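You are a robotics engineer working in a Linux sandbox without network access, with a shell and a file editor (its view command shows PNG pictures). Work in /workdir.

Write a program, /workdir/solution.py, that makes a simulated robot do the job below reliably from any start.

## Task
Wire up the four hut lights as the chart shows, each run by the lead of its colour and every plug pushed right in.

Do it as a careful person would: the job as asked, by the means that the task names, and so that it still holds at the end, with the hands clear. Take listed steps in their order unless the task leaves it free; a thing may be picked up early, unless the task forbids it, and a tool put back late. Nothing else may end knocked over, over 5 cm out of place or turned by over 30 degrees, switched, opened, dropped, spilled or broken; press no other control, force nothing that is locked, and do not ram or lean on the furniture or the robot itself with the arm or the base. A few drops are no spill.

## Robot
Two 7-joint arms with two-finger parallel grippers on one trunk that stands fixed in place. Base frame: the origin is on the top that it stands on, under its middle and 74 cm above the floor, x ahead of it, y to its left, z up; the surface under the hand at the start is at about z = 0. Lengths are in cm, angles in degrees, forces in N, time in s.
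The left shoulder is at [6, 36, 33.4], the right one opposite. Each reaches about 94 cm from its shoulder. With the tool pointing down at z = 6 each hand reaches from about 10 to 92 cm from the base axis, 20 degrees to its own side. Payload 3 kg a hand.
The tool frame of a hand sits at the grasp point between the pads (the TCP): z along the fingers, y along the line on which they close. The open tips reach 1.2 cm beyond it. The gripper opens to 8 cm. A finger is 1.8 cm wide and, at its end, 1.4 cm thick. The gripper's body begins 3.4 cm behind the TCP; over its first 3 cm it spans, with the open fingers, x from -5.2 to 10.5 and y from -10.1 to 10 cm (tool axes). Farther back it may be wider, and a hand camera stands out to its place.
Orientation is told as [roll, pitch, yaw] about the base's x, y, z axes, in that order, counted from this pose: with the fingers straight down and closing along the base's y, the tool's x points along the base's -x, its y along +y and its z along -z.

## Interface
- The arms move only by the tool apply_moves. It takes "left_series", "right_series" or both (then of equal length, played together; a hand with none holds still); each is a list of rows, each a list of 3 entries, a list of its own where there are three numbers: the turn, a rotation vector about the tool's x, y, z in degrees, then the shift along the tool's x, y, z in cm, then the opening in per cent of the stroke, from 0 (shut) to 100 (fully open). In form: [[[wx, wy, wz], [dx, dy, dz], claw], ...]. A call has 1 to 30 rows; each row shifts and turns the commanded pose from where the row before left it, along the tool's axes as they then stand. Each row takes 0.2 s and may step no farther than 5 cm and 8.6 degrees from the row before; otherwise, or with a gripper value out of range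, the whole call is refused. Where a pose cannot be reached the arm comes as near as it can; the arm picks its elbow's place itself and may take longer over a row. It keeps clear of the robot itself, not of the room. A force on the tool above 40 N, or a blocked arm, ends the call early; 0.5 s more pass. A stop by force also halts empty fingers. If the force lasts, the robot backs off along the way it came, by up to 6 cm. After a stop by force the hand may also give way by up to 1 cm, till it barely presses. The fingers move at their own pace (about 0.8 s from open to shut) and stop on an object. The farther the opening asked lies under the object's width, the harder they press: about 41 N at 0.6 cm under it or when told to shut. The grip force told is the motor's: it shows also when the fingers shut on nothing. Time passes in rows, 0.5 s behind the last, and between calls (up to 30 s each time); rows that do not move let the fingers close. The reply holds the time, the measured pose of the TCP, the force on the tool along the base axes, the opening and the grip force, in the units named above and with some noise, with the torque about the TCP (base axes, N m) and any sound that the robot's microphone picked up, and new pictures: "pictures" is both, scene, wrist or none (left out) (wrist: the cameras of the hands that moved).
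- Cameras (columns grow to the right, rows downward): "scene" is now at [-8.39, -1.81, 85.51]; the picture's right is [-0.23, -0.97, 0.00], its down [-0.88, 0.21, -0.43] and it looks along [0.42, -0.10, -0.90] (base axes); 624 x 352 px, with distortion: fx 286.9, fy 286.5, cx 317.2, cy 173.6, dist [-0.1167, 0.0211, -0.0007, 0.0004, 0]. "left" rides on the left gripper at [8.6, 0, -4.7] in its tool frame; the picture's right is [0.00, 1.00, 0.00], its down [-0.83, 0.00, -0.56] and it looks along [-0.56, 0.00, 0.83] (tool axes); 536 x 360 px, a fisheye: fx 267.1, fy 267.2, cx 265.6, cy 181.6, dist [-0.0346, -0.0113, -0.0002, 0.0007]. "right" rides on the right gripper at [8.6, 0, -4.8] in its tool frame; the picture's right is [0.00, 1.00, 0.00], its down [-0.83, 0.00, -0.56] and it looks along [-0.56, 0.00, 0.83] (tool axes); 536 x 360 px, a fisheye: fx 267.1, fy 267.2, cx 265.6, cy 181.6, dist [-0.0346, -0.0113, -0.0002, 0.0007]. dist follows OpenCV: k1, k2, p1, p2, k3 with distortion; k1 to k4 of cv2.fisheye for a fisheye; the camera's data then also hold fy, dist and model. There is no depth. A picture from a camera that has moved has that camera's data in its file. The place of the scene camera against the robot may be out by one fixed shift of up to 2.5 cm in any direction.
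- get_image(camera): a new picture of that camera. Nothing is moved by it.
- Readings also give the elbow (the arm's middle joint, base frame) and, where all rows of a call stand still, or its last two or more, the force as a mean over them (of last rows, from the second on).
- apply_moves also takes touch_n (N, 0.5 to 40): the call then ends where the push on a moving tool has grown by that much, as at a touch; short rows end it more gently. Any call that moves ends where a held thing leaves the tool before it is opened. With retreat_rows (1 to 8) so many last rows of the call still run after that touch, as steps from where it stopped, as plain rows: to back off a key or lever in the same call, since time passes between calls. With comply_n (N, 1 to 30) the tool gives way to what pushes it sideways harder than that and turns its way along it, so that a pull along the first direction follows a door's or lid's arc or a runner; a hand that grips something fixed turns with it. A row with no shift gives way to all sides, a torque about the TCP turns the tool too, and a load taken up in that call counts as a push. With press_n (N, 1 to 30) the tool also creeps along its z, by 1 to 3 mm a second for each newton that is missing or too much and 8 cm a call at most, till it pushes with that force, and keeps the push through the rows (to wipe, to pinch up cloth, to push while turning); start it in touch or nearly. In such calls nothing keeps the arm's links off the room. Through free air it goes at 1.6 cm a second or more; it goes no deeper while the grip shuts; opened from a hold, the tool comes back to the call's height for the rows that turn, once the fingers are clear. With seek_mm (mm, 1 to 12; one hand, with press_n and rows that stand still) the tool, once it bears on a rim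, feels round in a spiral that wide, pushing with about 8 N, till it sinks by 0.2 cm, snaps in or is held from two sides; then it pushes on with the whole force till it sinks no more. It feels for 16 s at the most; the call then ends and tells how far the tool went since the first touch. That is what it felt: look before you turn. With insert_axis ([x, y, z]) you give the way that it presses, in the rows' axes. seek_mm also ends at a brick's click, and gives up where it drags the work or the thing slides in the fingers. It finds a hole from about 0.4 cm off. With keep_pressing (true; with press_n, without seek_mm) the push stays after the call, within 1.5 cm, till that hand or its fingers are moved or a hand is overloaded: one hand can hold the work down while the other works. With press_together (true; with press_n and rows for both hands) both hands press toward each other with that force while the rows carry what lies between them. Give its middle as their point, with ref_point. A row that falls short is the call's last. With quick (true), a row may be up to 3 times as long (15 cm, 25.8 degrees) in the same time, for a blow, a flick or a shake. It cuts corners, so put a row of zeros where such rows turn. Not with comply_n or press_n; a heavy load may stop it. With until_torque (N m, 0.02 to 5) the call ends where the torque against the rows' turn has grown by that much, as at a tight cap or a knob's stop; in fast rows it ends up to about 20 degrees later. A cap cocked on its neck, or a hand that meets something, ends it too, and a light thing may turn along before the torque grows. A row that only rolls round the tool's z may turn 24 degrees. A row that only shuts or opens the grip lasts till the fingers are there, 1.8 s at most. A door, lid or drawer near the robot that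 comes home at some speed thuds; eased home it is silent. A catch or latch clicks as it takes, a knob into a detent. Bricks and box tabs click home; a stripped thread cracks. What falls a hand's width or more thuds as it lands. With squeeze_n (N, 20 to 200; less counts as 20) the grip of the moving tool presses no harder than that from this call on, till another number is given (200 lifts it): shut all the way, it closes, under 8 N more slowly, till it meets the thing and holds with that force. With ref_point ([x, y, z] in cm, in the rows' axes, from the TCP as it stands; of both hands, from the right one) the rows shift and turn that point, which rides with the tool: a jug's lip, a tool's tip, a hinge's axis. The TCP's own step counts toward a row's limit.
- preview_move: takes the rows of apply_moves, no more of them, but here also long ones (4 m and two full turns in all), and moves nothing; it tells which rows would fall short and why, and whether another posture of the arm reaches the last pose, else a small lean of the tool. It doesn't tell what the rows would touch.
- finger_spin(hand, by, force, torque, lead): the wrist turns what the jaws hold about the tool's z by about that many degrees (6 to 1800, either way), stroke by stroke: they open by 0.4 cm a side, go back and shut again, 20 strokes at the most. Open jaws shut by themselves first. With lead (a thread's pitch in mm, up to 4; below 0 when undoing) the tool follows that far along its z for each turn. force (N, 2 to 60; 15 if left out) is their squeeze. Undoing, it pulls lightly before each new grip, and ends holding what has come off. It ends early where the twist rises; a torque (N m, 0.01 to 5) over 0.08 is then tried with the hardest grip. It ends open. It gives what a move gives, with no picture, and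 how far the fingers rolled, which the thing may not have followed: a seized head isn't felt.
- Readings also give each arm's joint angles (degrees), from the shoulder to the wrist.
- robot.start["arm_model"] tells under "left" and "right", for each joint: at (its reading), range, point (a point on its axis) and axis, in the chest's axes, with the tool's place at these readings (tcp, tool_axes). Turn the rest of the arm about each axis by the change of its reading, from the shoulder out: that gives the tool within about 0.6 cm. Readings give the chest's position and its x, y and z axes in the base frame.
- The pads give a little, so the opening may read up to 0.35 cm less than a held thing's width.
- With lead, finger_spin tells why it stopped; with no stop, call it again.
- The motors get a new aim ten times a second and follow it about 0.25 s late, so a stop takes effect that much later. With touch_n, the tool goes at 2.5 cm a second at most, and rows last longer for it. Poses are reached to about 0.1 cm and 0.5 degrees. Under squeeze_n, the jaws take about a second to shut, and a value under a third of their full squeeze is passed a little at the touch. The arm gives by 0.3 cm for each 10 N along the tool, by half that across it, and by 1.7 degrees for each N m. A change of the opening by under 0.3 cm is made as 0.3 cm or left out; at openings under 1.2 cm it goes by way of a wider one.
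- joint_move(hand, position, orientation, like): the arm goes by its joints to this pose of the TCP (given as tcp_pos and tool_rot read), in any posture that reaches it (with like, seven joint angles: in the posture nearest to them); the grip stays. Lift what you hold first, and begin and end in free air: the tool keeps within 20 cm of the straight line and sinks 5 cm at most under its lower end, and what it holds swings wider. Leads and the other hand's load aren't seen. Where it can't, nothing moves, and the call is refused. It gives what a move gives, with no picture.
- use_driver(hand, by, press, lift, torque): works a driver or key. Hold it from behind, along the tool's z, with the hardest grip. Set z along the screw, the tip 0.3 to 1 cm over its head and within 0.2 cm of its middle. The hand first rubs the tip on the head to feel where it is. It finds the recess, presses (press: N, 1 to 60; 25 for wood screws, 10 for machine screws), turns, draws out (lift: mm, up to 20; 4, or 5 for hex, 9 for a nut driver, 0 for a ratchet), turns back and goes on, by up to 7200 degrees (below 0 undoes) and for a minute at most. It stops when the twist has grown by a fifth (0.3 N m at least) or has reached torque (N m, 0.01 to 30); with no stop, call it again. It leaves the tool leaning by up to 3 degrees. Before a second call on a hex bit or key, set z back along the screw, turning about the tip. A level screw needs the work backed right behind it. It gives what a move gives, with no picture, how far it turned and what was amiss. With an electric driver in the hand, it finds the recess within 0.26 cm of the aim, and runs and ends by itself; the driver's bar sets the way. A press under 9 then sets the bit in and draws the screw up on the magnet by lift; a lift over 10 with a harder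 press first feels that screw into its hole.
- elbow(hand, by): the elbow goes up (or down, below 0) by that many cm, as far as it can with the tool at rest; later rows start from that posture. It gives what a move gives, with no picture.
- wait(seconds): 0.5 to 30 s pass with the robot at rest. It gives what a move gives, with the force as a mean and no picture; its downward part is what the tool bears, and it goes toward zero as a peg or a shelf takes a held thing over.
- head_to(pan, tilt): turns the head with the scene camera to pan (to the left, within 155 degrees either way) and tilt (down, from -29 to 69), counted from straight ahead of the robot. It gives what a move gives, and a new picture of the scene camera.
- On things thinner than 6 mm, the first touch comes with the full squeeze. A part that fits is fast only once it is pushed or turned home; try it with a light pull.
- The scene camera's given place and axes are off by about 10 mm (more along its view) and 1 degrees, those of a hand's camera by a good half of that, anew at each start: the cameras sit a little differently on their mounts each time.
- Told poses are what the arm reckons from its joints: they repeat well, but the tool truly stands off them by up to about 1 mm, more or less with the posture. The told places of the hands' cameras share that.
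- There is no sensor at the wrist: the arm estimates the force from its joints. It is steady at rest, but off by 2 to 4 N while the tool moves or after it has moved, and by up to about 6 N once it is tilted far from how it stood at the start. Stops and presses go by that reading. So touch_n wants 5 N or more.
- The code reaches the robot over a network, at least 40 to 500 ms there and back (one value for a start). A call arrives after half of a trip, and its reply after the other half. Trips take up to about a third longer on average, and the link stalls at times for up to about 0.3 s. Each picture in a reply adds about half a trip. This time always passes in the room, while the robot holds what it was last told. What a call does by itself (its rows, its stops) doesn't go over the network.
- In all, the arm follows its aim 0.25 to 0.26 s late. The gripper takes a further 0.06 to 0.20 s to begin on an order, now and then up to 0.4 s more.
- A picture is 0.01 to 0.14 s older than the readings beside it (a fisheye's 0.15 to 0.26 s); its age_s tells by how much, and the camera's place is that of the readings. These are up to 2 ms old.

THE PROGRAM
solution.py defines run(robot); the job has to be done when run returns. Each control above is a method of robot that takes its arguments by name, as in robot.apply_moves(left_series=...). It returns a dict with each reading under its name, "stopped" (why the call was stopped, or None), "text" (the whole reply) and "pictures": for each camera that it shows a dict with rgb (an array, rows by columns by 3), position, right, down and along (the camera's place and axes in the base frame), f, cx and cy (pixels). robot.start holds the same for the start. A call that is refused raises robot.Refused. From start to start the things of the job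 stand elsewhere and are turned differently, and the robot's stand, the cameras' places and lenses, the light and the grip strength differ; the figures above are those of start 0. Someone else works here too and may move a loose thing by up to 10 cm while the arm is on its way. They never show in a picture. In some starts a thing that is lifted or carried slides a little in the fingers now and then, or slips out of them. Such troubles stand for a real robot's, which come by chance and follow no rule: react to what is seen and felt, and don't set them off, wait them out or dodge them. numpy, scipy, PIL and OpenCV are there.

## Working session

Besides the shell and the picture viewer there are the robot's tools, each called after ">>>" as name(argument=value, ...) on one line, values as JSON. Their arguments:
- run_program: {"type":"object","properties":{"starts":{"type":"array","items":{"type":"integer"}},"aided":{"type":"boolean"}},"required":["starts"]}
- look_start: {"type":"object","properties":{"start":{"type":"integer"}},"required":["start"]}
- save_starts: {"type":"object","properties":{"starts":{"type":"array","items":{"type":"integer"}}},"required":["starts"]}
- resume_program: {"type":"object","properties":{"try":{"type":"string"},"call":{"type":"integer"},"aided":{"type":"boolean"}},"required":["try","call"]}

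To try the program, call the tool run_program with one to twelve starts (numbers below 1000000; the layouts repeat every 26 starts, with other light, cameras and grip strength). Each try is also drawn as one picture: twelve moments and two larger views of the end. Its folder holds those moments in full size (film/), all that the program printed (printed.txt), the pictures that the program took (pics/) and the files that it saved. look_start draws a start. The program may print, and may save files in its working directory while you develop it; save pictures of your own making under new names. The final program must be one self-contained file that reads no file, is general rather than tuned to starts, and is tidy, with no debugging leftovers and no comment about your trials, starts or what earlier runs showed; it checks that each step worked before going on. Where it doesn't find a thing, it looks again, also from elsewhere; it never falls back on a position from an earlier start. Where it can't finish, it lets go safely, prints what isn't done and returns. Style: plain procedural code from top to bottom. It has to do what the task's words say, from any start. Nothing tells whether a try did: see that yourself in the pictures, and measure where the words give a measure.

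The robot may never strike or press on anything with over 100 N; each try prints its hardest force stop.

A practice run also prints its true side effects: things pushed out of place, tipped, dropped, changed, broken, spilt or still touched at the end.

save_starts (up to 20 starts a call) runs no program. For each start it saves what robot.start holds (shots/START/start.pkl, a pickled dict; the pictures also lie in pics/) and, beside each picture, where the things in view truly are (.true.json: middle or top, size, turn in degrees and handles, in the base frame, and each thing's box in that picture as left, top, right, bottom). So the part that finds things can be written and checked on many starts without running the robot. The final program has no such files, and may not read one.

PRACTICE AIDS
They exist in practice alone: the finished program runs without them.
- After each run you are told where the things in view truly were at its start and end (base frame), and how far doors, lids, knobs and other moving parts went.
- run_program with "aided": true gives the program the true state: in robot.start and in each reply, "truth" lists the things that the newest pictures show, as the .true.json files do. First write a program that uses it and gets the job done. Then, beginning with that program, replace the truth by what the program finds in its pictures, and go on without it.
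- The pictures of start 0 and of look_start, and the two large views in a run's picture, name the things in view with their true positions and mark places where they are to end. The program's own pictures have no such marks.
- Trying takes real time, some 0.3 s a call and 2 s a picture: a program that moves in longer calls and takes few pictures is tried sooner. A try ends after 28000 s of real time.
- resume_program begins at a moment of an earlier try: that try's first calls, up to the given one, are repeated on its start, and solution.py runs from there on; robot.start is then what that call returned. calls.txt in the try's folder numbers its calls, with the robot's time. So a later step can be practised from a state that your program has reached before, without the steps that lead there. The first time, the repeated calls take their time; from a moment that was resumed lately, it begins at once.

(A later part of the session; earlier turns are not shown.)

```bash
cd /workdir && ls && wc -l src/*.py && cat src/p0_head.py src/p1_kin.py src/p2_move.py
```

```text
allturns.py
ba.py
bh.py
bh2.py
bk.py
bk2.py
cam.py
cf.py
ch.py
dry.py
e0_left.npy
e0_right.npy
ed.py
ex.py
ex_bench.py
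ex_ins.py
fake.py
feas.py
feas2.py
feas3.py
good_024.py
hf.py
huts.py
hv.py
ik.py
kin.py
lay.py
lay2.py
ld.py
lg.sh
lib0.py
mk.sh
mont.py
nc.py
old_sol.py
ov.py
pics
pl.py
pm.py
pt.py
pt2.py
raw.py
rf.py
rf2.py
ro.py
runs
sc.py
sc2.py
sd.py
sd2.py
shots
show.py
solution.py
sp.py
src
src_013
src_015
src_016
src_021
src_022
src_old
start0
sy.sh
syn.py
t1.py
t2.py
t3.py
t4.py
t5.py
t6.py
t7.py
t8.py
t9.py
tm.sh
v
vis.py
   36 src/dbg.py
   53 src/p0_head.py
  349 src/p1_kin.py
  117 src/p2_move.py
  114 src/p3_see.py
  128 src/p4_row.py
  213 src/p5_leads.py
  342 src/p6_choose.py
  311 src/p7_act.py
 1663 total
"""Wire up four hut lights: every lead's two plugs go into the sockets that the chart names.

Lengths are in cm, angles in degrees, forces in N, all in the robot's base frame.
"""
import heapq
import itertools

import cv2
import numpy as np
from scipy import ndimage
from scipy.linalg import block_diag
from scipy.optimize import least_squares
from scipy.sparse.csgraph import dijkstra
from scipy.spatial.distance import cdist
from scipy.spatial.transform import Rotation

HANDS = ("left", "right")
OTHER = {"left": "right", "right": "left"}
UP = np.array([0.0, 0.0, 1.0])

# A plug, measured along its axis from the middle of its barrel.
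PLUG_RADIUS, BARREL_HALF, PIN_END, BOOT_END = 0.7, 1.3, 2.2, -2.3
CORD_LENGTH = 48.5

# The row of boxes, measured along its front from the dimmer's middle socket to the left.
SOCKETS = {"red hut": 33.5, "yellow hut": 24.5, "cells": 15.5, "IN": 8.0, "1": 4.0, "2": 0.0, "3": -4.0, "4": -8.0,
           "green hut": -20.0, "blue hut": -30.0}
SOCKET_HEIGHT, SIDE_WALL, ROW_END, FREE_END = 2.6, -45.5, 37.0, 128.5

# What the program knows: filled in by run().
world = {}


class Setback(Exception):
    """A step did not work; the caller may try it in another way."""


def unit(v):
    return v / np.linalg.norm(v, axis=-1, keepdims=True)


def heading(yaw):
    return np.array([np.cos(np.radians(yaw)), np.sin(np.radians(yaw)), 0.0])


def yaw_of(v):
    return float(np.degrees(np.arctan2(v[1], v[0])))


def wrap(angle):
    return (angle + 180) % 360 - 180


# ---------------------------------------------------------------- arm geometry

TOOL_DOWN = np.diag([-1.0, 1.0, -1.0])
SHOULDER = {"left": np.array([6.0, 36.0, 33.4]), "right": np.array([6.0, -36.0, 33.4])}
JOINT_SIGN = {"left": np.array([-1.0, 1, -1, 1, -1, 1, -1]), "right": np.ones(7)}
MIRROR = {"left": np.array([1.0, -1, 1]), "right": np.ones(3)}
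JOINT_MIN = np.array([-164.0, -99, -164, 6, -164, -33, -209])
JOINT_MAX = np.array([164.0, 99, 164, 174, 164, 179, 119])
PARK = {"left": np.array([-25.0, -50, 0, 140, 0, 90, -20]), "right": np.array([0.0, -60, 0, 110, 0, 60, 0])}
UPPER_ARM, FOREARM, WRIST = np.array([[8.25, 0, 31.6], [-8.25, 0, 38.4], [-8.8, 0, 20.7]])

# Balls that wrap the right arm: link, x, y, z in that link's frame, radius. The left arm is its mirror image.
ARM_BALLS = np.array([
    (0, 0, 0, -33, 8.0), (0, 0, 0, -25, 7.0), (0, 0, 0, -16, 6.3), (0, 0, 0, -8, 6.5), (1, 0, -6, 0, 6.5),
    (1, 0, 6, 0, 6.5), (2, 0, 0, 8, 6.3), (2, 0, 0, 15, 6.3), (2, 0, 0, 22, 6.3), (2, 4, 3, 27, 6.3),
    (3, 0, -5.5, 0, 6.3), (3, 0, 5.5, 0, 6.3), (3, -4, -3, 4, 6.3), (4, 0, 0, -31, 6.2), (4, 0, 0, -26, 6.2),
    (4, 0, 0, -21, 6.2), (4, 0, 6, -17, 4.5), (4, 0, 8, -12, 3.8), (4, 0, 8, -7, 4.0), (4, 0, 8, 0, 5.2),
    (4, 0, 3, 0, 5.2), (5, 0, -1, 0, 5.3), (5, -8.8, 0, -4, 4.8), (5, -8.8, 0, 0, 4.8), (5, -8.8, 0, 6, 4.5),
    (6, 0, 5.5, -13, 3.3), (6, 0, -5.5, -13, 3.3)])
ARM_LINKS = ARM_BALLS[:, 0].astype(int)
FIXED_BALLS, WRIST_BALLS = 6, 17

# Balls that wrap the gripper's body, the block on its front and the camera at its back.
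HAND_BALLS = np.array(
    [(x, y, -4.4, 1.0) for x in (-1.2, 1.2) for y in np.linspace(-9.1, 9.1, 13)]
    + [(0, y, z, 2.3) for y in np.linspace(-8, 8, 5) for z in (-6, -9)]
    + [(-4.9, y, z, 0.3) for y in (-1.4, 0, 1.4) for z in (-4.4, -5.8, -7.3)]
    + [(-3.6, 0, -5.8, 1.6), (8.8, 0, -6.0, 1.8), (5, 0, -7.5, 1.0)])


def hand_balls(gap):
    """The gripper's balls with its fingers open by gap."""
    finger = [(x, y, z, 0.1) for x in (-0.8, 0.8) for y in (0.1, 1.3) for z in (1.1, -0.6)] + [(0, 1.7, -2.5, 1.1)]
    both = [(x, side * (y + gap / 2), z, r) for side in (-1, 1) for x, y, z, r in finger]
    return np.vstack([HAND_BALLS, both])


def tool_axes(yaw, tilt=0.0, roll=0.0):
    """Fingers down, the camera behind them as seen along yaw, the hand leaning back by tilt."""
    return Rotation.from_euler("ZXY", [yaw, roll, -tilt], degrees=True).as_matrix() @ TOOL_DOWN


def turn_about(axis, angles):
    """Rotation matrices about y (axis 1) or z (axis 2); angles in radians."""
    i, j = (axis + 1) % 3, (axis + 2) % 3
    m = np.zeros((len(angles), 3, 3))
    m[:, axis, axis] = 1
    m[:, i, i] = m[:, j, j] = np.cos(angles)
    m[:, j, i] = np.sin(angles)
    m[:, i, j] = -m[:, j, i]
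    return m


def link_frames(hand, postures):
    """Axes and origins of the seven links for each posture; the last link is the tool."""
    angles = np.radians(np.atleast_2d(postures) * JOINT_SIGN[hand])
    axes = [turn_about(2, angles[:, 0])]
    for i in range(1, 7):
        axes.append(axes[-1] @ turn_about(1 if i % 2 else 2, angles[:, i]))
    shoulder = np.tile(SHOULDER[hand], (len(angles), 1))
    elbow = shoulder + axes[2] @ UPPER_ARM
    wrist = elbow + axes[3] @ FOREARM
    origins = [shoulder, shoulder, shoulder, elbow, wrist, wrist, wrist + axes[5] @ WRIST]
    return np.stack(axes, 1), np.stack(origins, 1)


def postures_for(hand, position, axes, step=2.0):
    """All postures that put the tool at this pose, sampled over the last joint."""
    q7 = np.radians(np.arange(JOINT_MIN[6], JOINT_MAX[6], step)) * JOINT_SIGN[hand][6]
    link6 = axes @ turn_about(2, -q7)
    reach = position - link6 @ WRIST - SHOULDER[hand]
    upper, fore = np.linalg.norm(UPPER_ARM), np.linalg.norm(FOREARM)
    cos4 = ((reach ** 2).sum(1) - upper ** 2 - fore ** 2) / (2 * upper * fore)
    q4 = np.arccos(np.clip(cos4, -1, 1)) + np.arctan(UPPER_ARM[0] / UPPER_ARM[2]) - np.arctan(FOREARM[0] / FOREARM[2])
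    in4, in6 = turn_about(1, -q4) @ UPPER_ARM + FOREARM, np.einsum("nji,nj->ni", link6, reach)
    sin5 = -in6[:, 1] / in4[:, 0]
    keep = np.tile(np.flatnonzero((abs(cos4) < 1) & (abs(sin5) < 1)), 2)
    q7, link6, q4, in4, in6, q5 = q7[keep], link6[keep], q4[keep], in4[keep], in6[keep], np.arcsin(sin5[keep])
    q5[len(keep) // 2:] = np.pi - q5[len(keep) // 2:]
    q6 = np.arctan2(in4[:, 0] * np.cos(q5), in4[:, 2]) - np.arctan2(in6[:, 0], in6[:, 2])
    m = link6 @ turn_about(1, -q6) @ turn_about(2, -q5) @ turn_about(1, -q4)
    q1, q3 = np.arctan2(m[:, 1, 2], m[:, 0, 2]), np.arctan2(m[:, 2, 1], -m[:, 2, 0])
    q2 = np.arccos(np.clip(m[:, 2, 2], -1, 1))
    found = np.vstack([np.stack([q1, q2, q3, q4, q5, q6, q7], 1),
                       np.stack([q1 + np.pi, -q2, q3 + np.pi, q4, q5, q6, q7], 1)])
    found = (np.degrees(found) * JOINT_SIGN[hand] - JOINT_MIN) % 360 + JOINT_MIN
    return found[(found <= JOINT_MAX).all(1)]


def arm_balls(hand, postures, gap):
    """Middles (posture, ball, xyz) and radii of the balls of the arm and then of its gripper."""
    axes, origins = link_frames(hand, postures)
    gripper = hand_balls(gap)
    arm = origins[:, ARM_LINKS] + np.einsum("nbij,bj->nbi", axes[:, ARM_LINKS], ARM_BALLS[:, 1:4] * MIRROR[hand])
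    tool = origins[:, 6, None] + gripper[:, :3] @ axes[:, 6].transpose(0, 2, 1)
    return np.concatenate([arm, tool], 1), np.concatenate([ARM_BALLS[:, 4], gripper[:, 3]])


# ---------------------------------------------------------------- room to move

# Balls that wrap the trunk: its foot, the plate on that, and the pole that leans back.
TRUNK_BALLS = np.array([(0, 0, 2, 6.5), (4, 0, 9.5, 4.0), (-5, 0, 9.5, 6.0)]
                       + [(-0.17 * (z - 10), 0, z, 3.5) for z in range(10, 90, 5)])
POSTS = np.vstack([TRUNK_BALLS] + [np.c_[SHOULDER[hand] + ARM_BALLS[:3, 1:4], ARM_BALLS[:3, 4]] for hand in HANDS])

# How far one arm keeps off each ball of the other arm's base.
BASE_MARGINS = 4.0, 3.5, 2.5, 0.0, 1.5, 1.5


def block(middle, yaw, size):
    """An upright box as an obstacle."""
    return np.array([*middle, yaw, *np.asarray(size) / 2], float)


def box_distance(points, boxes):
    """Distance from each point to the nearest of these boxes; below zero inside."""
    axes = turn_about(2, np.radians(-boxes[:, 3]))
    local = np.float32(axes) @ np.float32(points).reshape(-1, 3).T - np.float32(axes @ boxes[:, :3, None])
    outside = abs(local) - np.float32(boxes[:, 4:, None])
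    distances = np.sqrt((np.maximum(outside, 0) ** 2).sum(1)) + np.minimum(outside.max(1), 0)
    return distances.min(0).reshape(points.shape[:-1])


def ball_distance(middles, radii, others, other_radii):
    """For each posture, the least gap between two sets of balls."""
    middles, others = np.float32(middles), np.float32(others)
    square = ((middles ** 2).sum(-1)[..., None, :] + (others ** 2).sum(-1)[..., None]
              - 2 * others @ np.swapaxes(middles, -1, -2))
    return ((np.sqrt(abs(square)) - np.float32(other_radii)[:, None]).min(-2) - radii).min(-1)


def hand_room(position, axes, gap, things=()):
    """How far the gripper at this pose stays off the row, the walls, the robot's fixed parts and these things."""
    balls = hand_balls(gap)
    middles, radii = position + balls[:, :3] @ axes.T, balls[:, 3]
    return min((box_distance(middles, np.vstack([world["blocks"], *things])) - radii).min(),
               ball_distance(middles, radii, POSTS[:, :3], POSTS[:, 3]) - 1.5)


def clearances(hand, postures, gap, other_posture):
    """For each posture the gaps left: gripper to the room and the table, then the arm's with their margins."""
    postures = np.atleast_2d(postures)
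    middles, radii = arm_balls(hand, postures, gap)
    other, other_radii = arm_balls(OTHER[hand], other_posture, 8.0)
    other_radii += np.r_[BASE_MARGINS, np.full(len(other_radii) - FIXED_BALLS, 4.0)]
    count = len(ARM_BALLS)
    room = box_distance(middles[:, FIXED_BALLS:], world["blocks"]) - radii[FIXED_BALLS:]
    far, far_radii = middles[:, WRIST_BALLS:], radii[WRIST_BALLS:]
    return np.stack([
        room[:, count - FIXED_BALLS:].min(1),
        (middles[:, count:, 2] - radii[count:]).min(1),
        room[:, :count - FIXED_BALLS].min(1) - 2.0,
        ball_distance(middles, radii, TRUNK_BALLS[:, :3], TRUNK_BALLS[:, 3]) - 2.5,
        ball_distance(far, far_radii, middles[:, :FIXED_BALLS + 2], radii[:FIXED_BALLS + 2]) - 3.0,
        ball_distance(middles[:, FIXED_BALLS:], radii[FIXED_BALLS:], other[0], other_radii),
        (np.minimum(postures - JOINT_MIN, JOINT_MAX - postures).min(1) - 1.5) / 2.5,
        np.linalg.norm(postures[:, None] - world["refused"][hand], axis=-1).min(1) / 5 - 4], 1)


def good_postures(hand, poses, gap):
    """Postures at the first pose that also serve the later ones, each with a cost that grows near obstacles."""
    start = last = postures_for(hand, *poses[0])
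    cost = np.zeros(len(start))
    for k, pose in enumerate(poses):
        if k and len(start):
            there = postures_for(hand, *pose)
            if not len(there):
                return start[:0], cost[:0]
            apart = np.linalg.norm(last[:, None] - there, axis=-1)
            keep = apart.min(1) < 25 + 6 * np.linalg.norm(pose[0] - poses[k - 1][0])
            start, cost, last = start[keep], cost[keep], there[apart.argmin(1)[keep]]
        if not len(start):
            break
        gaps = clearances(hand, last, gap, PARK[OTHER[hand]])[:, 2:]
        keep = gaps.min(1) > 0
        start, cost, last = start[keep], np.maximum(cost, np.exp(-gaps / 2).sum(1))[keep], last[keep]
    return start, cost + np.maximum(abs(start[:, 2]) - 50, 0) / 80 + np.maximum(15 - start[:, 5], 0) / 40


def off_line(points, corners):
    """How far each point lies from the line through these corners."""
    legs, offsets = np.diff(corners, axis=0), points[:, None] - corners[:-1]
    shares = np.clip((offsets * legs).sum(-1) / ((legs ** 2).sum(-1) + 1e-6), 0, 1)
    return np.linalg.norm(offsets - shares[..., None] * legs, axis=-1).min(1)


def bend_path(path, shortfall):
    """Bend a path between its ends, so that it is short and lacks no room."""
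    count, path, pull = len(path) - 2, path.copy(), 0.02
    chain = pull * np.kron(2 * np.eye(count) - np.eye(count, k=1) - np.eye(count, k=-1), np.eye(7))
    for _ in range(18):
        nudged = path[1:-1] + np.vstack([np.zeros(7), np.eye(7) * 0.2])[:, None]
        tries = 2 * np.maximum(shortfall(nudged.reshape(-1, 7)), 0).reshape(8, count, -1)
        if tries[0].max() < 1.0:
            break
        slope = ((tries[1:] - tries[0]) / 0.2).transpose(1, 0, 2)
        normal = block_diag(*(slope @ slope.transpose(0, 2, 1) + 0.01 * np.eye(7))) + chain
        downhill = (slope @ tries[0][..., None])[..., 0] - pull * np.diff(path, 2, axis=0)
        step = np.linalg.solve(normal, downhill.ravel()).reshape(count, 7)
        path[1:-1] = np.clip(path[1:-1] - step / max(1, abs(step).max() / 12), JOINT_MIN + 1, JOINT_MAX - 1)
    return path


def corner_cuts(path, allowed):
    """The postures of a path at which the arm has to change its course; None where even a step isn't allowed."""
    route, i = [], 0
    while i < len(path) - 1:
        j = i
        while j < len(path) - 1 and allowed(np.linspace(path[i], path[j + 1], int(abs(path[j + 1] - path[i]).max() / 3) + 3)):
            j += 1
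        if j == i:
            return None
        route.append(path[j])
        i = j
    return route


def lacking(hand, ends, gap, other_posture, height):
    """A measure of how far postures fall short of room to travel in; near an end that has little, less is asked."""
    def room(postures):
        return clearances(hand, postures, gap, other_posture) - [2.0, height, 2.0, 1.5, 1.0, 3.0, 0, 0]

    def lack(postures, spare, rise):
        away = np.linalg.norm(postures[:, None] - ends, axis=-1)
        return np.minimum((at_ends - 0.3 + rise * away[..., None]).min(1), spare) - room(postures)

    at_ends = room(ends)
    return lack


def tool_places(hand, postures):
    return link_frames(hand, postures)[1][:, 6]


def plan_path(hand, corners, gap, other_posture):
    """The postures to pass on a clear way from the first corner to the last, or None."""
    def allowed(postures):
        tool = tool_places(hand, postures)
        return (off_line(tool, tool[[0, -1]]).max() < 12 and tool[:, 2].min() > min(tool[0, 2], tool[-1, 2]) - 3
                and lack(postures, 0.0, 0.02).max() < 0)

    lack = lacking(hand, corners[[0, -1]], gap, other_posture, 7.0)
    along = np.r_[0, np.cumsum(abs(np.diff(corners, axis=0)).max(1) + 1e-6)]
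    span = np.linalg.norm(np.diff(tool_places(hand, corners[[0, -1]]), axis=0))
    shares = np.linspace(0, along[-1], int(max(along[-1] / 12, span / 4)) + 3)
    path = np.stack([np.interp(shares, along, corners[:, j]) for j in range(7)], 1)
    for _ in range(2):
        path = bend_path(path, lambda postures: lack(postures, 1.5, 0.1))
        route = corner_cuts(path, allowed)
        if route or lack(path, 0.0, 0.02).max() > 0:
            return route
        path = (np.repeat(path, 2, axis=0)[1:] + np.repeat(path, 2, axis=0)[:-1]) / 2
    return None


def raised(hand, posture):
    """A posture near this one with the hand turned as it is, but well above the table and before the row."""
    axes, origins = link_frames(hand, posture)
    behind, along = row_coordinates(origins[0, 6])
    aim = on_row(min(behind, -9), along, np.clip(origins[0, 6, 2], 22, 40))

    def misses(other):
        turned, moved = link_frames(hand, other)
        return np.r_[moved[0, 6] - aim, 6 * (turned - axes)[0, 6].ravel(), 0.04 * (other - posture)]

    low, high = JOINT_MIN + 6, JOINT_MAX - 6
    return least_squares(misses, np.clip(posture, low, high), bounds=(low - 1, high + 1), max_nfev=8).x


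def plan_travel(hand, start, goals, costs, gap, other_posture, effort=8):
    """A route for the empty hand to one of the goal postures, the cheapest and nearest first; None if there is none."""
    picks = []
    for i in np.argsort(costs + np.linalg.norm(goals - start, axis=1) / 250):
        if len(picks) < 4 and all(abs(goals[i] - goal).max() > 25 for goal in picks):
            picks.append(goals[i])
    chance = np.random.default_rng(0)
    for attempt in range(effort):
        for goal in picks:
            corners = np.linspace(start, goal, 4)
            if attempt % 2:
                corners[1:3] = [raised(hand, start), raised(hand, goal)]
            corners[1:3] += attempt // 2 / 5 * chance.normal(0, 1, 7) * [30, 15, 30, 15, 50, 40, 50]
            route = plan_path(hand, np.clip(corners, JOINT_MIN, JOINT_MAX), gap, other_posture)
            if route:
                return route
    return None


def carrying_room(hand, postures):
    """The clearances that are to spare while a lead is carried."""
    gaps = clearances(hand, postures.reshape(-1, 7), 1.4, PARK[OTHER[hand]]) - [2.2, 4.0, 1.5, 1.0, 0.3, 2.0, 0, 0]
    return gaps.reshape(*postures.shape[:-1], -1)


def carrying_postures(hand, point, side, axes, leash):
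    """Postures with the hand near this point of a track and about so turned, and what their straying costs."""
    anchor, length, held_end, _ = leash
    postures, costs = [np.zeros((0, 7))], [np.zeros(0)]
    outward = unit((point - SHOULDER[hand]) * [1, 1, 0])
    leans = Rotation.from_rotvec([tuck * np.cross(UP, outward) + roll * outward
                                  for tuck in (0, 15, 30, -15) for roll in (0, -18, 18)], degrees=True).as_matrix()
    for aside, height, lean in itertools.product((0, -4, 4), (7, 11, 15), leans):
        place = point + aside * side + height * UP
        behind, along = row_coordinates(place)
        if behind < max(along - ROW_END - 4, 0) - 4 and np.linalg.norm(place + lean @ axes @ held_end - anchor) < length:
            postures.append(postures_for(hand, place, lean @ axes, 8.0))
            costs.append(np.full(len(postures[-1]), abs(aside) / 20 + abs(height - 10) / 40 + 1 - lean[2, 2]))
    return np.vstack(postures), np.concatenate(costs)


def plan_carry(hand, starts, goals, leash):
    """The cheapest postures that lead from one of the starts to one of the goals along a track, low over the table."""
    ends = np.array([postures[costs.argmin()] for postures, costs in (starts, goals)])
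    axes, (first, last) = link_frames(hand, ends)[0][:, 6], tool_places(hand, ends)
    corners = np.array([first, *(point for point in leash[3] if (point - first)[1] * (last - point)[1] > 0), last]) * [1, 1, 0]
    lengths = np.r_[0, np.cumsum(np.linalg.norm(np.diff(corners, axis=0), axis=1) + 1e-6)]
    turn = Rotation.from_matrix(axes[1] @ axes[0].T)
    shares = np.linspace(0, 1, int(max(lengths[-1] / 7, turn.magnitude() / 0.3)) + 3)
    points = np.stack([np.interp(shares * lengths[-1], lengths, corners[:, j]) for j in range(3)], 1)
    sides = unit(np.cross(UP, np.gradient(points, axis=0) + 1e-6))
    paths, totals = starts[0][:, None], starts[1]
    for k in range(1, len(shares)):
        postures, costs = goals
        if k < len(shares) - 1:
            postures, costs = carrying_postures(hand, points[k], sides[k], (turn ** shares[k]).as_matrix() @ axes[0], leash)
        steps = cdist(paths[:, -1], postures)
        sums = totals[:, None] + np.where(steps < 55, (steps / 60) ** 2, np.inf)
        costs = costs + sums.min(0)
        best = [i for i in np.argsort(costs)[:400] if costs[i] < np.inf]
        if not best:
            return None
        paths = np.hstack([paths[sums.argmin(0)[best]], postures[best, None]])
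        before, between, after = carrying_room(hand, np.linspace(paths[:, -2], paths[:, -1], 3))
        keep = (between > np.minimum(np.minimum(before, after), 0) - 0.5).all(1) & ((after > 0).all(1) | (k == len(shares) - 1))
        paths, totals = paths[keep], (costs[best] + 0.2 * np.exp(-abs(after) / 1.5).sum(1))[keep]
        if not keep.any():
            return None
    return paths[totals.argmin()]


def carrying_route(hand, path):
    """The path of a carried lead, with only those stops that keep it on its track and clear of things."""
    def allowed(postures):
        room = carrying_room(hand, postures)
        return (np.ptp(cdist(postures[[0, -1]], path).argmin(1)) < 2
                or ((room > np.minimum(room[[0, -1]].min(0), 0) - 0.3).all()
                    and off_line(tool_places(hand, postures), tool_places(hand, path)).max() < 3))

    return corner_cuts(path, allowed)


# ---------------------------------------------------------------- moving

STILL = (np.zeros(3), np.zeros(3))


def note(reply):
    """Keep the readings of a reply."""
    if "left_tcp_pos" in reply:
        world["reading"] = reply
    return reply


def reading(hand, name):
    return np.array(world["reading"][f"{hand}_{name}"], float)


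def joints(hand):
    return reading(hand, "joint angles")


def finger_gap(hand):
    return float(reading(hand, "finger_gap"))


def tool_pose(hand):
    axes = Rotation.from_euler("xyz", reading(hand, "tool_rot"), degrees=True).as_matrix() @ TOOL_DOWN
    return reading(hand, "tcp_pos"), axes


def play(robot, hand, rows, **options):
    """Play rows of (turn, shift) with the opening that this hand was last given."""
    series = [[[float(v) for v in turn], [float(v) for v in shift], world["opening"][hand]] for turn, shift in rows]
    reply = note(robot.apply_moves(**{f"{hand}_series": series}, **options))
    if reply["stopped"]: dbg("stop", hand, reply["stopped"][:150])
    return reply


def set_fingers(robot, hand, gap):
    if world["opening"][hand] != gap / 0.08:
        world["opening"][hand] = gap / 0.08
        play(robot, hand, [STILL])


def glide(robot, hand, position, axes=None, step=2.0, **options):
    """Move the tool in a straight line; tells how far from its aim it ended."""
    start, now = tool_pose(hand)
    turn = Rotation.from_matrix(now.T @ (now if axes is None else axes)).as_rotvec(degrees=True)
    count = int(min(30, max(np.linalg.norm(position - start) / step, np.linalg.norm(turn) / 6) + 1))
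    rows = []
    for _ in range(count):
        rows.append((turn / count, now.T @ (position - start) / count))
        now = now @ Rotation.from_rotvec(turn / count, degrees=True).as_matrix()
    play(robot, hand, rows, **options)
    return np.linalg.norm(tool_pose(hand)[0] - position)


def is_at(hand, posture):
    """Whether the elbow and the tool stand as in this posture."""
    return abs(np.diff(link_frames(hand, [posture, joints(hand)])[1], axis=0)).max() < 4


def follow(robot, hand, route):
    """Take the arm through the postures of a route, in shorter moves where one is refused; ends where it can't go on."""
    route = list(route)
    while route:
        axes, origins = link_frames(hand, route[0])
        angles = Rotation.from_matrix(axes[0, 6] @ TOOL_DOWN).as_euler("xyz", degrees=True)
        try:
            reply = note(robot.joint_move(hand=hand, position=origins[0, 6].tolist(), orientation=angles.tolist(),
                                          like=route[0].tolist()))
        except robot.Refused as why:
            dbg("refused", str(why)[:200], hand, joints(hand).round(), route[0].round(), clearances(hand, np.linspace(joints(hand), route[0], 9), 2, joints(OTHER[hand])).min(0)[:7].round(1))
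            if np.linalg.norm(route[0] - joints(hand)) > 30:
                route.insert(0, (route[0] + joints(hand)) / 2)
                continue
            world["refused"][hand] = np.vstack([world["refused"][hand], route[0]])
            world["socket postures"].clear()
            return
        if reply["stopped"]:
            dbg("follow stopped", hand, route[0].round(), joints(hand), reply["stopped"])
            raise Setback(f"the {hand} arm was stopped on its way")
        if abs(joints(hand) - route.pop(0)).max() > 15:
            dbg("follow off", hand, joints(hand), len(route))
            return


def travel(robot, hand, goals, costs, leash=None, spare=None):
    """Take the arm through free air to one of the goal postures; by the spare route, if it finds no other."""
    for _ in range(5):
        if leash:
            path = plan_carry(hand, (joints(hand)[None], np.zeros(1)), (goals, costs), leash)
            route = None if path is None else carrying_route(hand, path)
        else:
            route = plan_travel(hand, joints(hand), goals, costs, finger_gap(hand), joints(OTHER[hand]))
        if not route and spare: dbg("spare route")
        route, spare = route or spare, None
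        if not route:
            dbg("no route", hand, joints(hand), len(goals), goals[:1].round(), joints(OTHER[hand]))
            break
        follow(robot, hand, route)
        if is_at(hand, route[-1]) and np.linalg.norm(tool_pose(hand)[0] - link_frames(hand, route[-1])[1][0, 6]) < 0.8:
            return
        costs = costs + 0.5 * (abs(goals - route[-1]).max(1) < 25)
    raise Setback(f"the {hand} arm found no way")


def park(robot, hand):
    if not is_at(hand, PARK[hand]):
        travel(robot, hand, PARK[hand][None], np.zeros(1))


def call_up(robot, hand):
    """Make this the working hand; the other one gets out of its way."""
    park(robot, OTHER[hand])
    world["hands"] = hand, OTHER[hand]
```

```bash
cd /workdir && cat src/p7_act.py
```

```text
# ---------------------------------------------------------------- doing it

def holds(hand, grip):
    return grip["widths"][0] < finger_gap(hand) < grip["widths"][1]


def look_again(robot, hand, grip):
    """From above a grip, check that the lead still lies there; gives how far off it the two views show the plug."""
    plug, view = grip["plug"], mark_colours(take_view(robot, hand))
    dump("hover", (view, {k: v for k, v in plug.items() if k != "view"}))
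    marks = marks_in(view, patch(grip["point"], grip["yaw"], (-0.6, 0.6), (-0.5, 0.5)))
    own, doubted = (marks == MARK[plug["colour"]]).mean(), tried(plug["colour"], near=grip["point"])
    if own < 0.1 and (marks == BARE).mean() > 0.5 and not doubted:
        raise Setback("it no longer lies there")
    if grip["part"] == "plug" and (marks == UNSEEN).mean() < 0.3:
        if foreign(marks, plug["colour"]).mean() > max(3 * own, 0.5):
            raise Setback("another lead lies there")
        for views, lift in ([plug["view"], view], 0.5), ([plug["view"], view], 0), ([view], 0):
            middle, yaw, fit = fit_plug(views, plug["colour"], plug["middle"], plug["yaw"], [1, 1, lift, 30])
            dbg("hover fit", len(views), lift, (middle - plug["middle"]).round(2), round(wrap(yaw - plug["yaw"])), round(fit, 2))
            if fit > 0.65 and np.linalg.norm(middle - plug["middle"]) < 0.8 and middle[2] > PLUG_RADIUS - 0.25:
                return middle - plug["middle"]
        if not doubted:
            raise Setback("it does not lie as it did")
    return np.zeros(3)


def pick_up(robot, way):
    """Grip the lead and lift it; gives the plug's middle and its axis in the tool's frame."""
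    hand, grip = way["hand"], way["grip"]
    call_up(robot, hand)
    set_fingers(robot, hand, grip["gap"])
    travel(robot, hand, way["path"][:1], np.zeros(1), spare=way["approach"])
    off = look_again(robot, hand, grip)
    off[2] = max(off[2] - 0.15, 0) * (off[2] > 0.3)
    (above, axes), (position, _) = grip["poses"]
    glide(robot, hand, position + off - 0.7 * axes[:, 2], axes, touch_n=8)
    short = glide(robot, hand, position + off, axes, step=0.14, touch_n=6)
    if short > 0.45:
        raise Setback(f"the fingers met something on their way down {short:.2f}")
    set_fingers(robot, hand, 0)
    position, now = tool_pose(hand)
    dbg("shut", finger_gap(hand), "short %.2f" % short, position, reading(hand, "contact_force"))
    if not holds(hand, grip):
        raise Setback("the fingers did not get it")
    if glide(robot, hand, above, axes, touch_n=12) > 1.5 or not holds(hand, grip):
        raise Setback("it did not come up")
    middle = grip["point"] + off + grip["back"] * heading(grip["yaw"])
    return now.T @ (middle - position) * [1, 0, 1], unit(now.T @ heading(grip["yaw"]) * [1, 0, 1])


def put_down(robot, hand, poses, gap):
    """From the upper of two poses, lower the lead to the other, let go and rise again."""
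    glide(robot, hand, *poses[1], touch_n=8)
    set_fingers(robot, hand, gap)
    glide(robot, hand, *poses[0])


def straighten(robot, hand, home, axis):
    """Press a plug that sticks aslant in its socket, and lead it back into line, in ever wider rings at last.

    Tells whether it snapped home."""
    side, shares = np.array([0.0, 1.0, 0.0]), np.linspace(0, 1, 9)[:, None]
    ring = np.sin(np.pi * shares) * (np.cos(3 * np.pi * shares) * side + np.sin(3 * np.pi * shares) * np.cross(axis, side))
    for push, radius in ((16, 0), (16, 0), (PUSH, 0), (PUSH, 0.15), (PUSH + 5, 0.25)):
        position, axes = tool_pose(hand)
        off = np.cross(axis, np.cross(axes.T @ (home - position), axis))
        rows = [(np.zeros(3), shift) for shift in np.diff(1.3 * shares * off + radius * ring, axis=0)]
        reply = play(robot, hand, rows + [STILL] * 3, press_n=push, insert_axis=axis.tolist())
        dbg("straighten", push, "snap" in reply["text"], (tool_pose(hand)[0] - home).round(2), reading(hand, "contact_force"))
        if "heard: snap" in reply["text"] or reply["stopped"]:
            break
    return "heard: snap" in reply["text"]


def push_home(robot, hand, name, held, axis):
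    """Put the held plug into a socket, feeling for the hole; tells whether it snapped in."""
    inward, axes = heading(world["row"][1]), tool_pose(hand)[1]
    axes = Rotation.align_vectors([inward], [axes @ axis])[0].as_matrix() @ axes
    above, before, home = (position for position, _ in socket_poses(name, axes, held))
    for spiral, push in ((6, PUSH), (10, PUSH), (10, PUSH + 8)):
        if glide(robot, hand, before, axes, step=1.2, touch_n=10) > 0.6:
            break
        reply = play(robot, hand, [STILL] * 3, press_n=push, seek_mm=spiral, insert_axis=axis.tolist())
        dbg("seek", name, (tool_pose(hand)[0] - home).round(2), finger_gap(hand), reading(hand, "contact_force"), [l[-22:] for l in reply["text"].split("\n") if "heard" in l or "went" in l])
        if "heard: snap" in reply["text"] or ("it sank" in (reply["stopped"] or "") and straighten(robot, hand, home, axis)):
            set_fingers(robot, hand, GRIP_GAP)
            glide(robot, hand, above, axes)
            return True
        glide(robot, hand, tool_pose(hand)[0] - 1.7 * inward, axes)
    glide(robot, hand, above, axes)
    return False


def do_step(robot, way):
    hand, grip = way["hand"], way["grip"]
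    held, axis = pick_up(robot, way)
    travel(robot, hand, *way["goals"], way["leash"], spare=list(way["path"]))
    if not holds(hand, grip):
        raise Setback("it slipped out on the way")
    if not way["socket"]:
        put_down(robot, hand, way["drop"], grip["gap"])
    elif push_home(robot, hand, way["socket"], held, axis):
        world["seated"].add(way["socket"])
    else:
        raise Setback("it did not go in")


def let_go(robot, way):
    """After a setback: put back what the hand holds, and leave it open and above the table."""
    hand, grip = way["hand"], way["grip"]
    if world["opening"][hand] == 0 and holds(hand, grip) and tool_pose(hand)[0][2] > 3.5:
        try:
            travel(robot, hand, way["path"][:1], np.zeros(1), (*way["leash"][:3], ()))
            above, (position, axes) = grip["poses"]
            put_down(robot, hand, [above, (position + 0.35 * UP, axes)], grip["gap"])
        except Setback:
            glide(robot, hand, tool_pose(hand)[0] * [1, 1, 0] + 2.2 * UP, touch_n=7)
    set_fingers(robot, hand, grip["gap"])
    position, axes = tool_pose(hand)
    if position[2] < 5.5:
        glide(robot, hand, position - (5.8 - position[2]) / -axes[2, 2] * axes[:, 2])


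def look_down(robot, places):
    """Views from above these places, the nearest first, by the working hand as far as it gets there."""
    views = []
    while places:
        here = tool_pose(world["hands"][0])[0]
        place = places.pop(int(np.argmin([np.linalg.norm(place - here) for place in places])))
        for hand in world["hands"]:
            try:
                call_up(robot, hand)
                views.append(mark_colours(look_at(robot, hand, place, 0, 6, 27, leeway=2)))
                break
            except Setback as why:
                dbg("look", hand, why)
    return views


def survey(robot, turn):
    """Views of the whole table; the places to look from differ from turn to turn."""
    shift = (0, 3, -3)[turn % 3]
    return look_down(robot, [on_row(-9.7 - shift / 3, along + shift) for along in (53, 27, 1, -25)])


def looks_seated(views, colour, name):
    """Whether the views show a plug in this socket, and no farther out than one that is pushed right in."""
    socket, yaw = at_socket(name), world["row"][1]
    for view in views:
        marks = marks_in(view, patch(socket, yaw, (-3.3, -2.1), (-0.25, 0.25)))
        if np.linalg.norm(view["place"] - socket) < 40 and (marks == BARE).mean() > 0.55:
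            return False
    middle, _, fit = fit_plug([best_view(views, at_socket(name, 2.8))], colour, at_socket(name, BARREL_HALF), yaw, [1, 0.3, 0, 0])
    return fit < 0.5 or row_coordinates(middle)[0] > -BARREL_HALF - 0.35


def press_again(robot, name):
    """Feel for the plug in a socket, and press it right in; tells whether it is there."""
    tilt, hand = min(itertools.product(GRIP_BEHIND, world["hands"]),
                     key=lambda pair: socket_postures(pair[1], name, pair[0])[1].min(initial=99))
    call_up(robot, hand)
    set_fingers(robot, hand, GRIP_GAP)
    travel(robot, hand, *socket_postures(hand, name, tilt))
    axes, inward = tool_pose(hand)[1], heading(world["row"][1])
    above, _, home = (position for position, _ in socket_poses(name, axes, in_hand(tilt)))
    glide(robot, hand, home - 0.5 * inward + 2.5 * UP, axes, touch_n=8)
    glide(robot, hand, home - 0.5 * inward, axes, step=0.5, touch_n=8)
    set_fingers(robot, hand, 0)
    there = finger_gap(hand) > 1.0
    dbg("press again", name, hand, tilt, finger_gap(hand), (tool_pose(hand)[0] - home).round(2), reading(hand, "contact_force"))
    if there:
        reply = play(robot, hand, [STILL] * 10, press_n=PUSH + 3, insert_axis=(axes.T @ inward).tolist())
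        dbg("pressed", (tool_pose(hand)[0] - home).round(2), reading(hand, "contact_force"), "snap" in reply["text"])
    set_fingers(robot, hand, GRIP_GAP)
    glide(robot, hand, above, axes)
    return there


def mind_seated(robot, views):
    """See to a plug that no longer looks pushed right in; tells whether there was one."""
    for colour in world["wiring"]:
        for name in seated_ends(colour):
            if tried("press", name) < 2 and not looks_seated(views, colour, name):
                world["tried"].append(({"press", name}, at_socket(name)))
                if not press_again(robot, name):
                    dbg("came out", name)
                    world["seated"].remove(name)
                return True
    return False


def find_row(robot):
    """Place the row roughly by the scene camera, turning the head if it has to."""
    found = spot_row(camera_view(robot.start["pictures"]["scene"]))
    for pan, tilt in ((0, 60), (-25, 55), (20, 55), (0, 45), (-40, 65), (35, 65)):
        found = found or spot_row(camera_view(note(robot.head_to(pan=pan, tilt=tilt))["pictures"]["scene"]))
    if not found:
        raise Setback("the huts do not show")


def look_round(robot, hand, farther):
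    """Views of this hand's half of the row from many sides."""
    views, side = [], 1 if hand == "left" else -1
    call_up(robot, hand)
    for behind, along, yaw, slant in ((-11, 24, 0, 0), (0, 24, 0, 40), (0, 14, 30, 50), (0, 4, 0, 50), (0, 0, -35, 40),
                                      (-8, 0, -70, 10), (-8, 0, 60, 10)):
        try:
            views.append(look_at(robot, hand, on_row(behind, side * (along + farther), 4), side * yaw, slant, 23 + farther))
        except Setback as why:
            dbg("look", hand, why)
    return views


def get_ready(robot):
    """Draw both hands out between the chart and the shelf, learn how their cameras sit, and place the row exactly."""
    for hand in HANDS:
        set_fingers(robot, hand, GRIP_GAP)
        glide(robot, hand, tool_pose(hand)[0] * [1, 1, 0] + 30.5 * UP, touch_n=12)
        glide(robot, hand, np.minimum(tool_pose(hand)[0], [on_row(2, 0)[0], 99, 99]), touch_n=12)
    views = {hand: [] for hand in HANDS}
    for farther in (0, 3, -2):
        for hand in HANDS[::-1]:
            views[hand] += look_round(robot, hand, farther)
        errors = {hand: mount_error(views[hand]) for hand in HANDS}
        dump("ready", (views, {k: v for k, v in world.items() if k != "reading"}))
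        if all(error is not None for error in errors.values()):
            world["mount"] = errors
            if find_sockets([camera_view(view, errors[hand]) for hand in HANDS for view in views[hand] if view["along"][0] > 0.4]):
                return
    raise Setback("the sockets do not show well enough")


def find_wiring(robot):
    """Read the chart, from another place and with the other hand if it has to."""
    for hand, (along, distance) in itertools.product(HANDS, ((0, 32), (-8, 32), (8, 35))):
        try:
            call_up(robot, hand)
            world["wiring"] = read_chart(look_at(robot, hand, on_row(20, along, 13), 0, 62, distance))
        except Setback:
            continue
        if world["wiring"]:
            return
    raise Setback("the chart can't be read")


def take_step(robot, way):
    """Do a step, and remember it if it seated no plug, so that the next try is made in another way."""
    grip = way["grip"]
    try:
        do_step(robot, way)
    except Setback as why:
        dbg("SETBACK", why)
        let_go(robot, way)
    if way["socket"] not in world["seated"]:
        tags = {grip["plug"]["colour"], grip["part"], grip["tilt"], way["hand"], way["socket"] or "tow"}
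        world["tried"].append((tags, grip["point"]))


def wire_up(robot):
    """Look, take the best step, and look again, till all plugs are seen to sit in their sockets."""
    idle = 0
    for turn in range(70):
        try:
            views = world["raw"] = survey(robot, turn)
            if views and mind_seated(robot, views):
                continue
        except Setback as why:
            dbg("SETBACK", why)
            continue
        table = map_table(views)
        world.setdefault("berths", share_out_berths(table))
        t0 = time.process_time()
        way = choose_step(table)
        save_turn(turn, table, way)
        idle = 0 if way else idle + 1
        if len(world["seated"]) == len(SOCKETS) or idle > 5:
            return
        if way:
            say_way(turn, way, time.process_time() - t0)
            take_step(robot, way)


def stand_clear(robot):
    """Leave both hands open and well away from the work."""
    for hand in world["hands"]:
        try:
            set_fingers(robot, hand, max(finger_gap(hand), GRIP_GAP))
            if "row" in world:
                park(robot, hand)
        except (Setback, robot.Refused):
            glide(robot, hand, np.maximum(tool_pose(hand)[0], [-99, -99, 18]), touch_n=10)


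def run(robot):
    world.clear()
    world.update({"reading": robot.start, "opening": {hand: 100.0 for hand in HANDS}, "hands": HANDS, "seated": set(),
                  "mount": {hand: np.zeros(6) for hand in HANDS}, "tried": [], "socket postures": {},
                  "refused": {hand: np.full((1, 7), 999.0) for hand in HANDS}})
    try:
        find_row(robot)
        get_ready(robot)
        find_wiring(robot)
        wire_up(robot)
    except (Setback, robot.Refused) as why:
        print(f"Had to stop: {why}.")
    stand_clear(robot)
    empty = [name for name in SOCKETS if name not in world["seated"]]
    print(f"Not done: no plug is in {', '.join(empty)}." if empty else "All ten plugs are pushed right in.")
```

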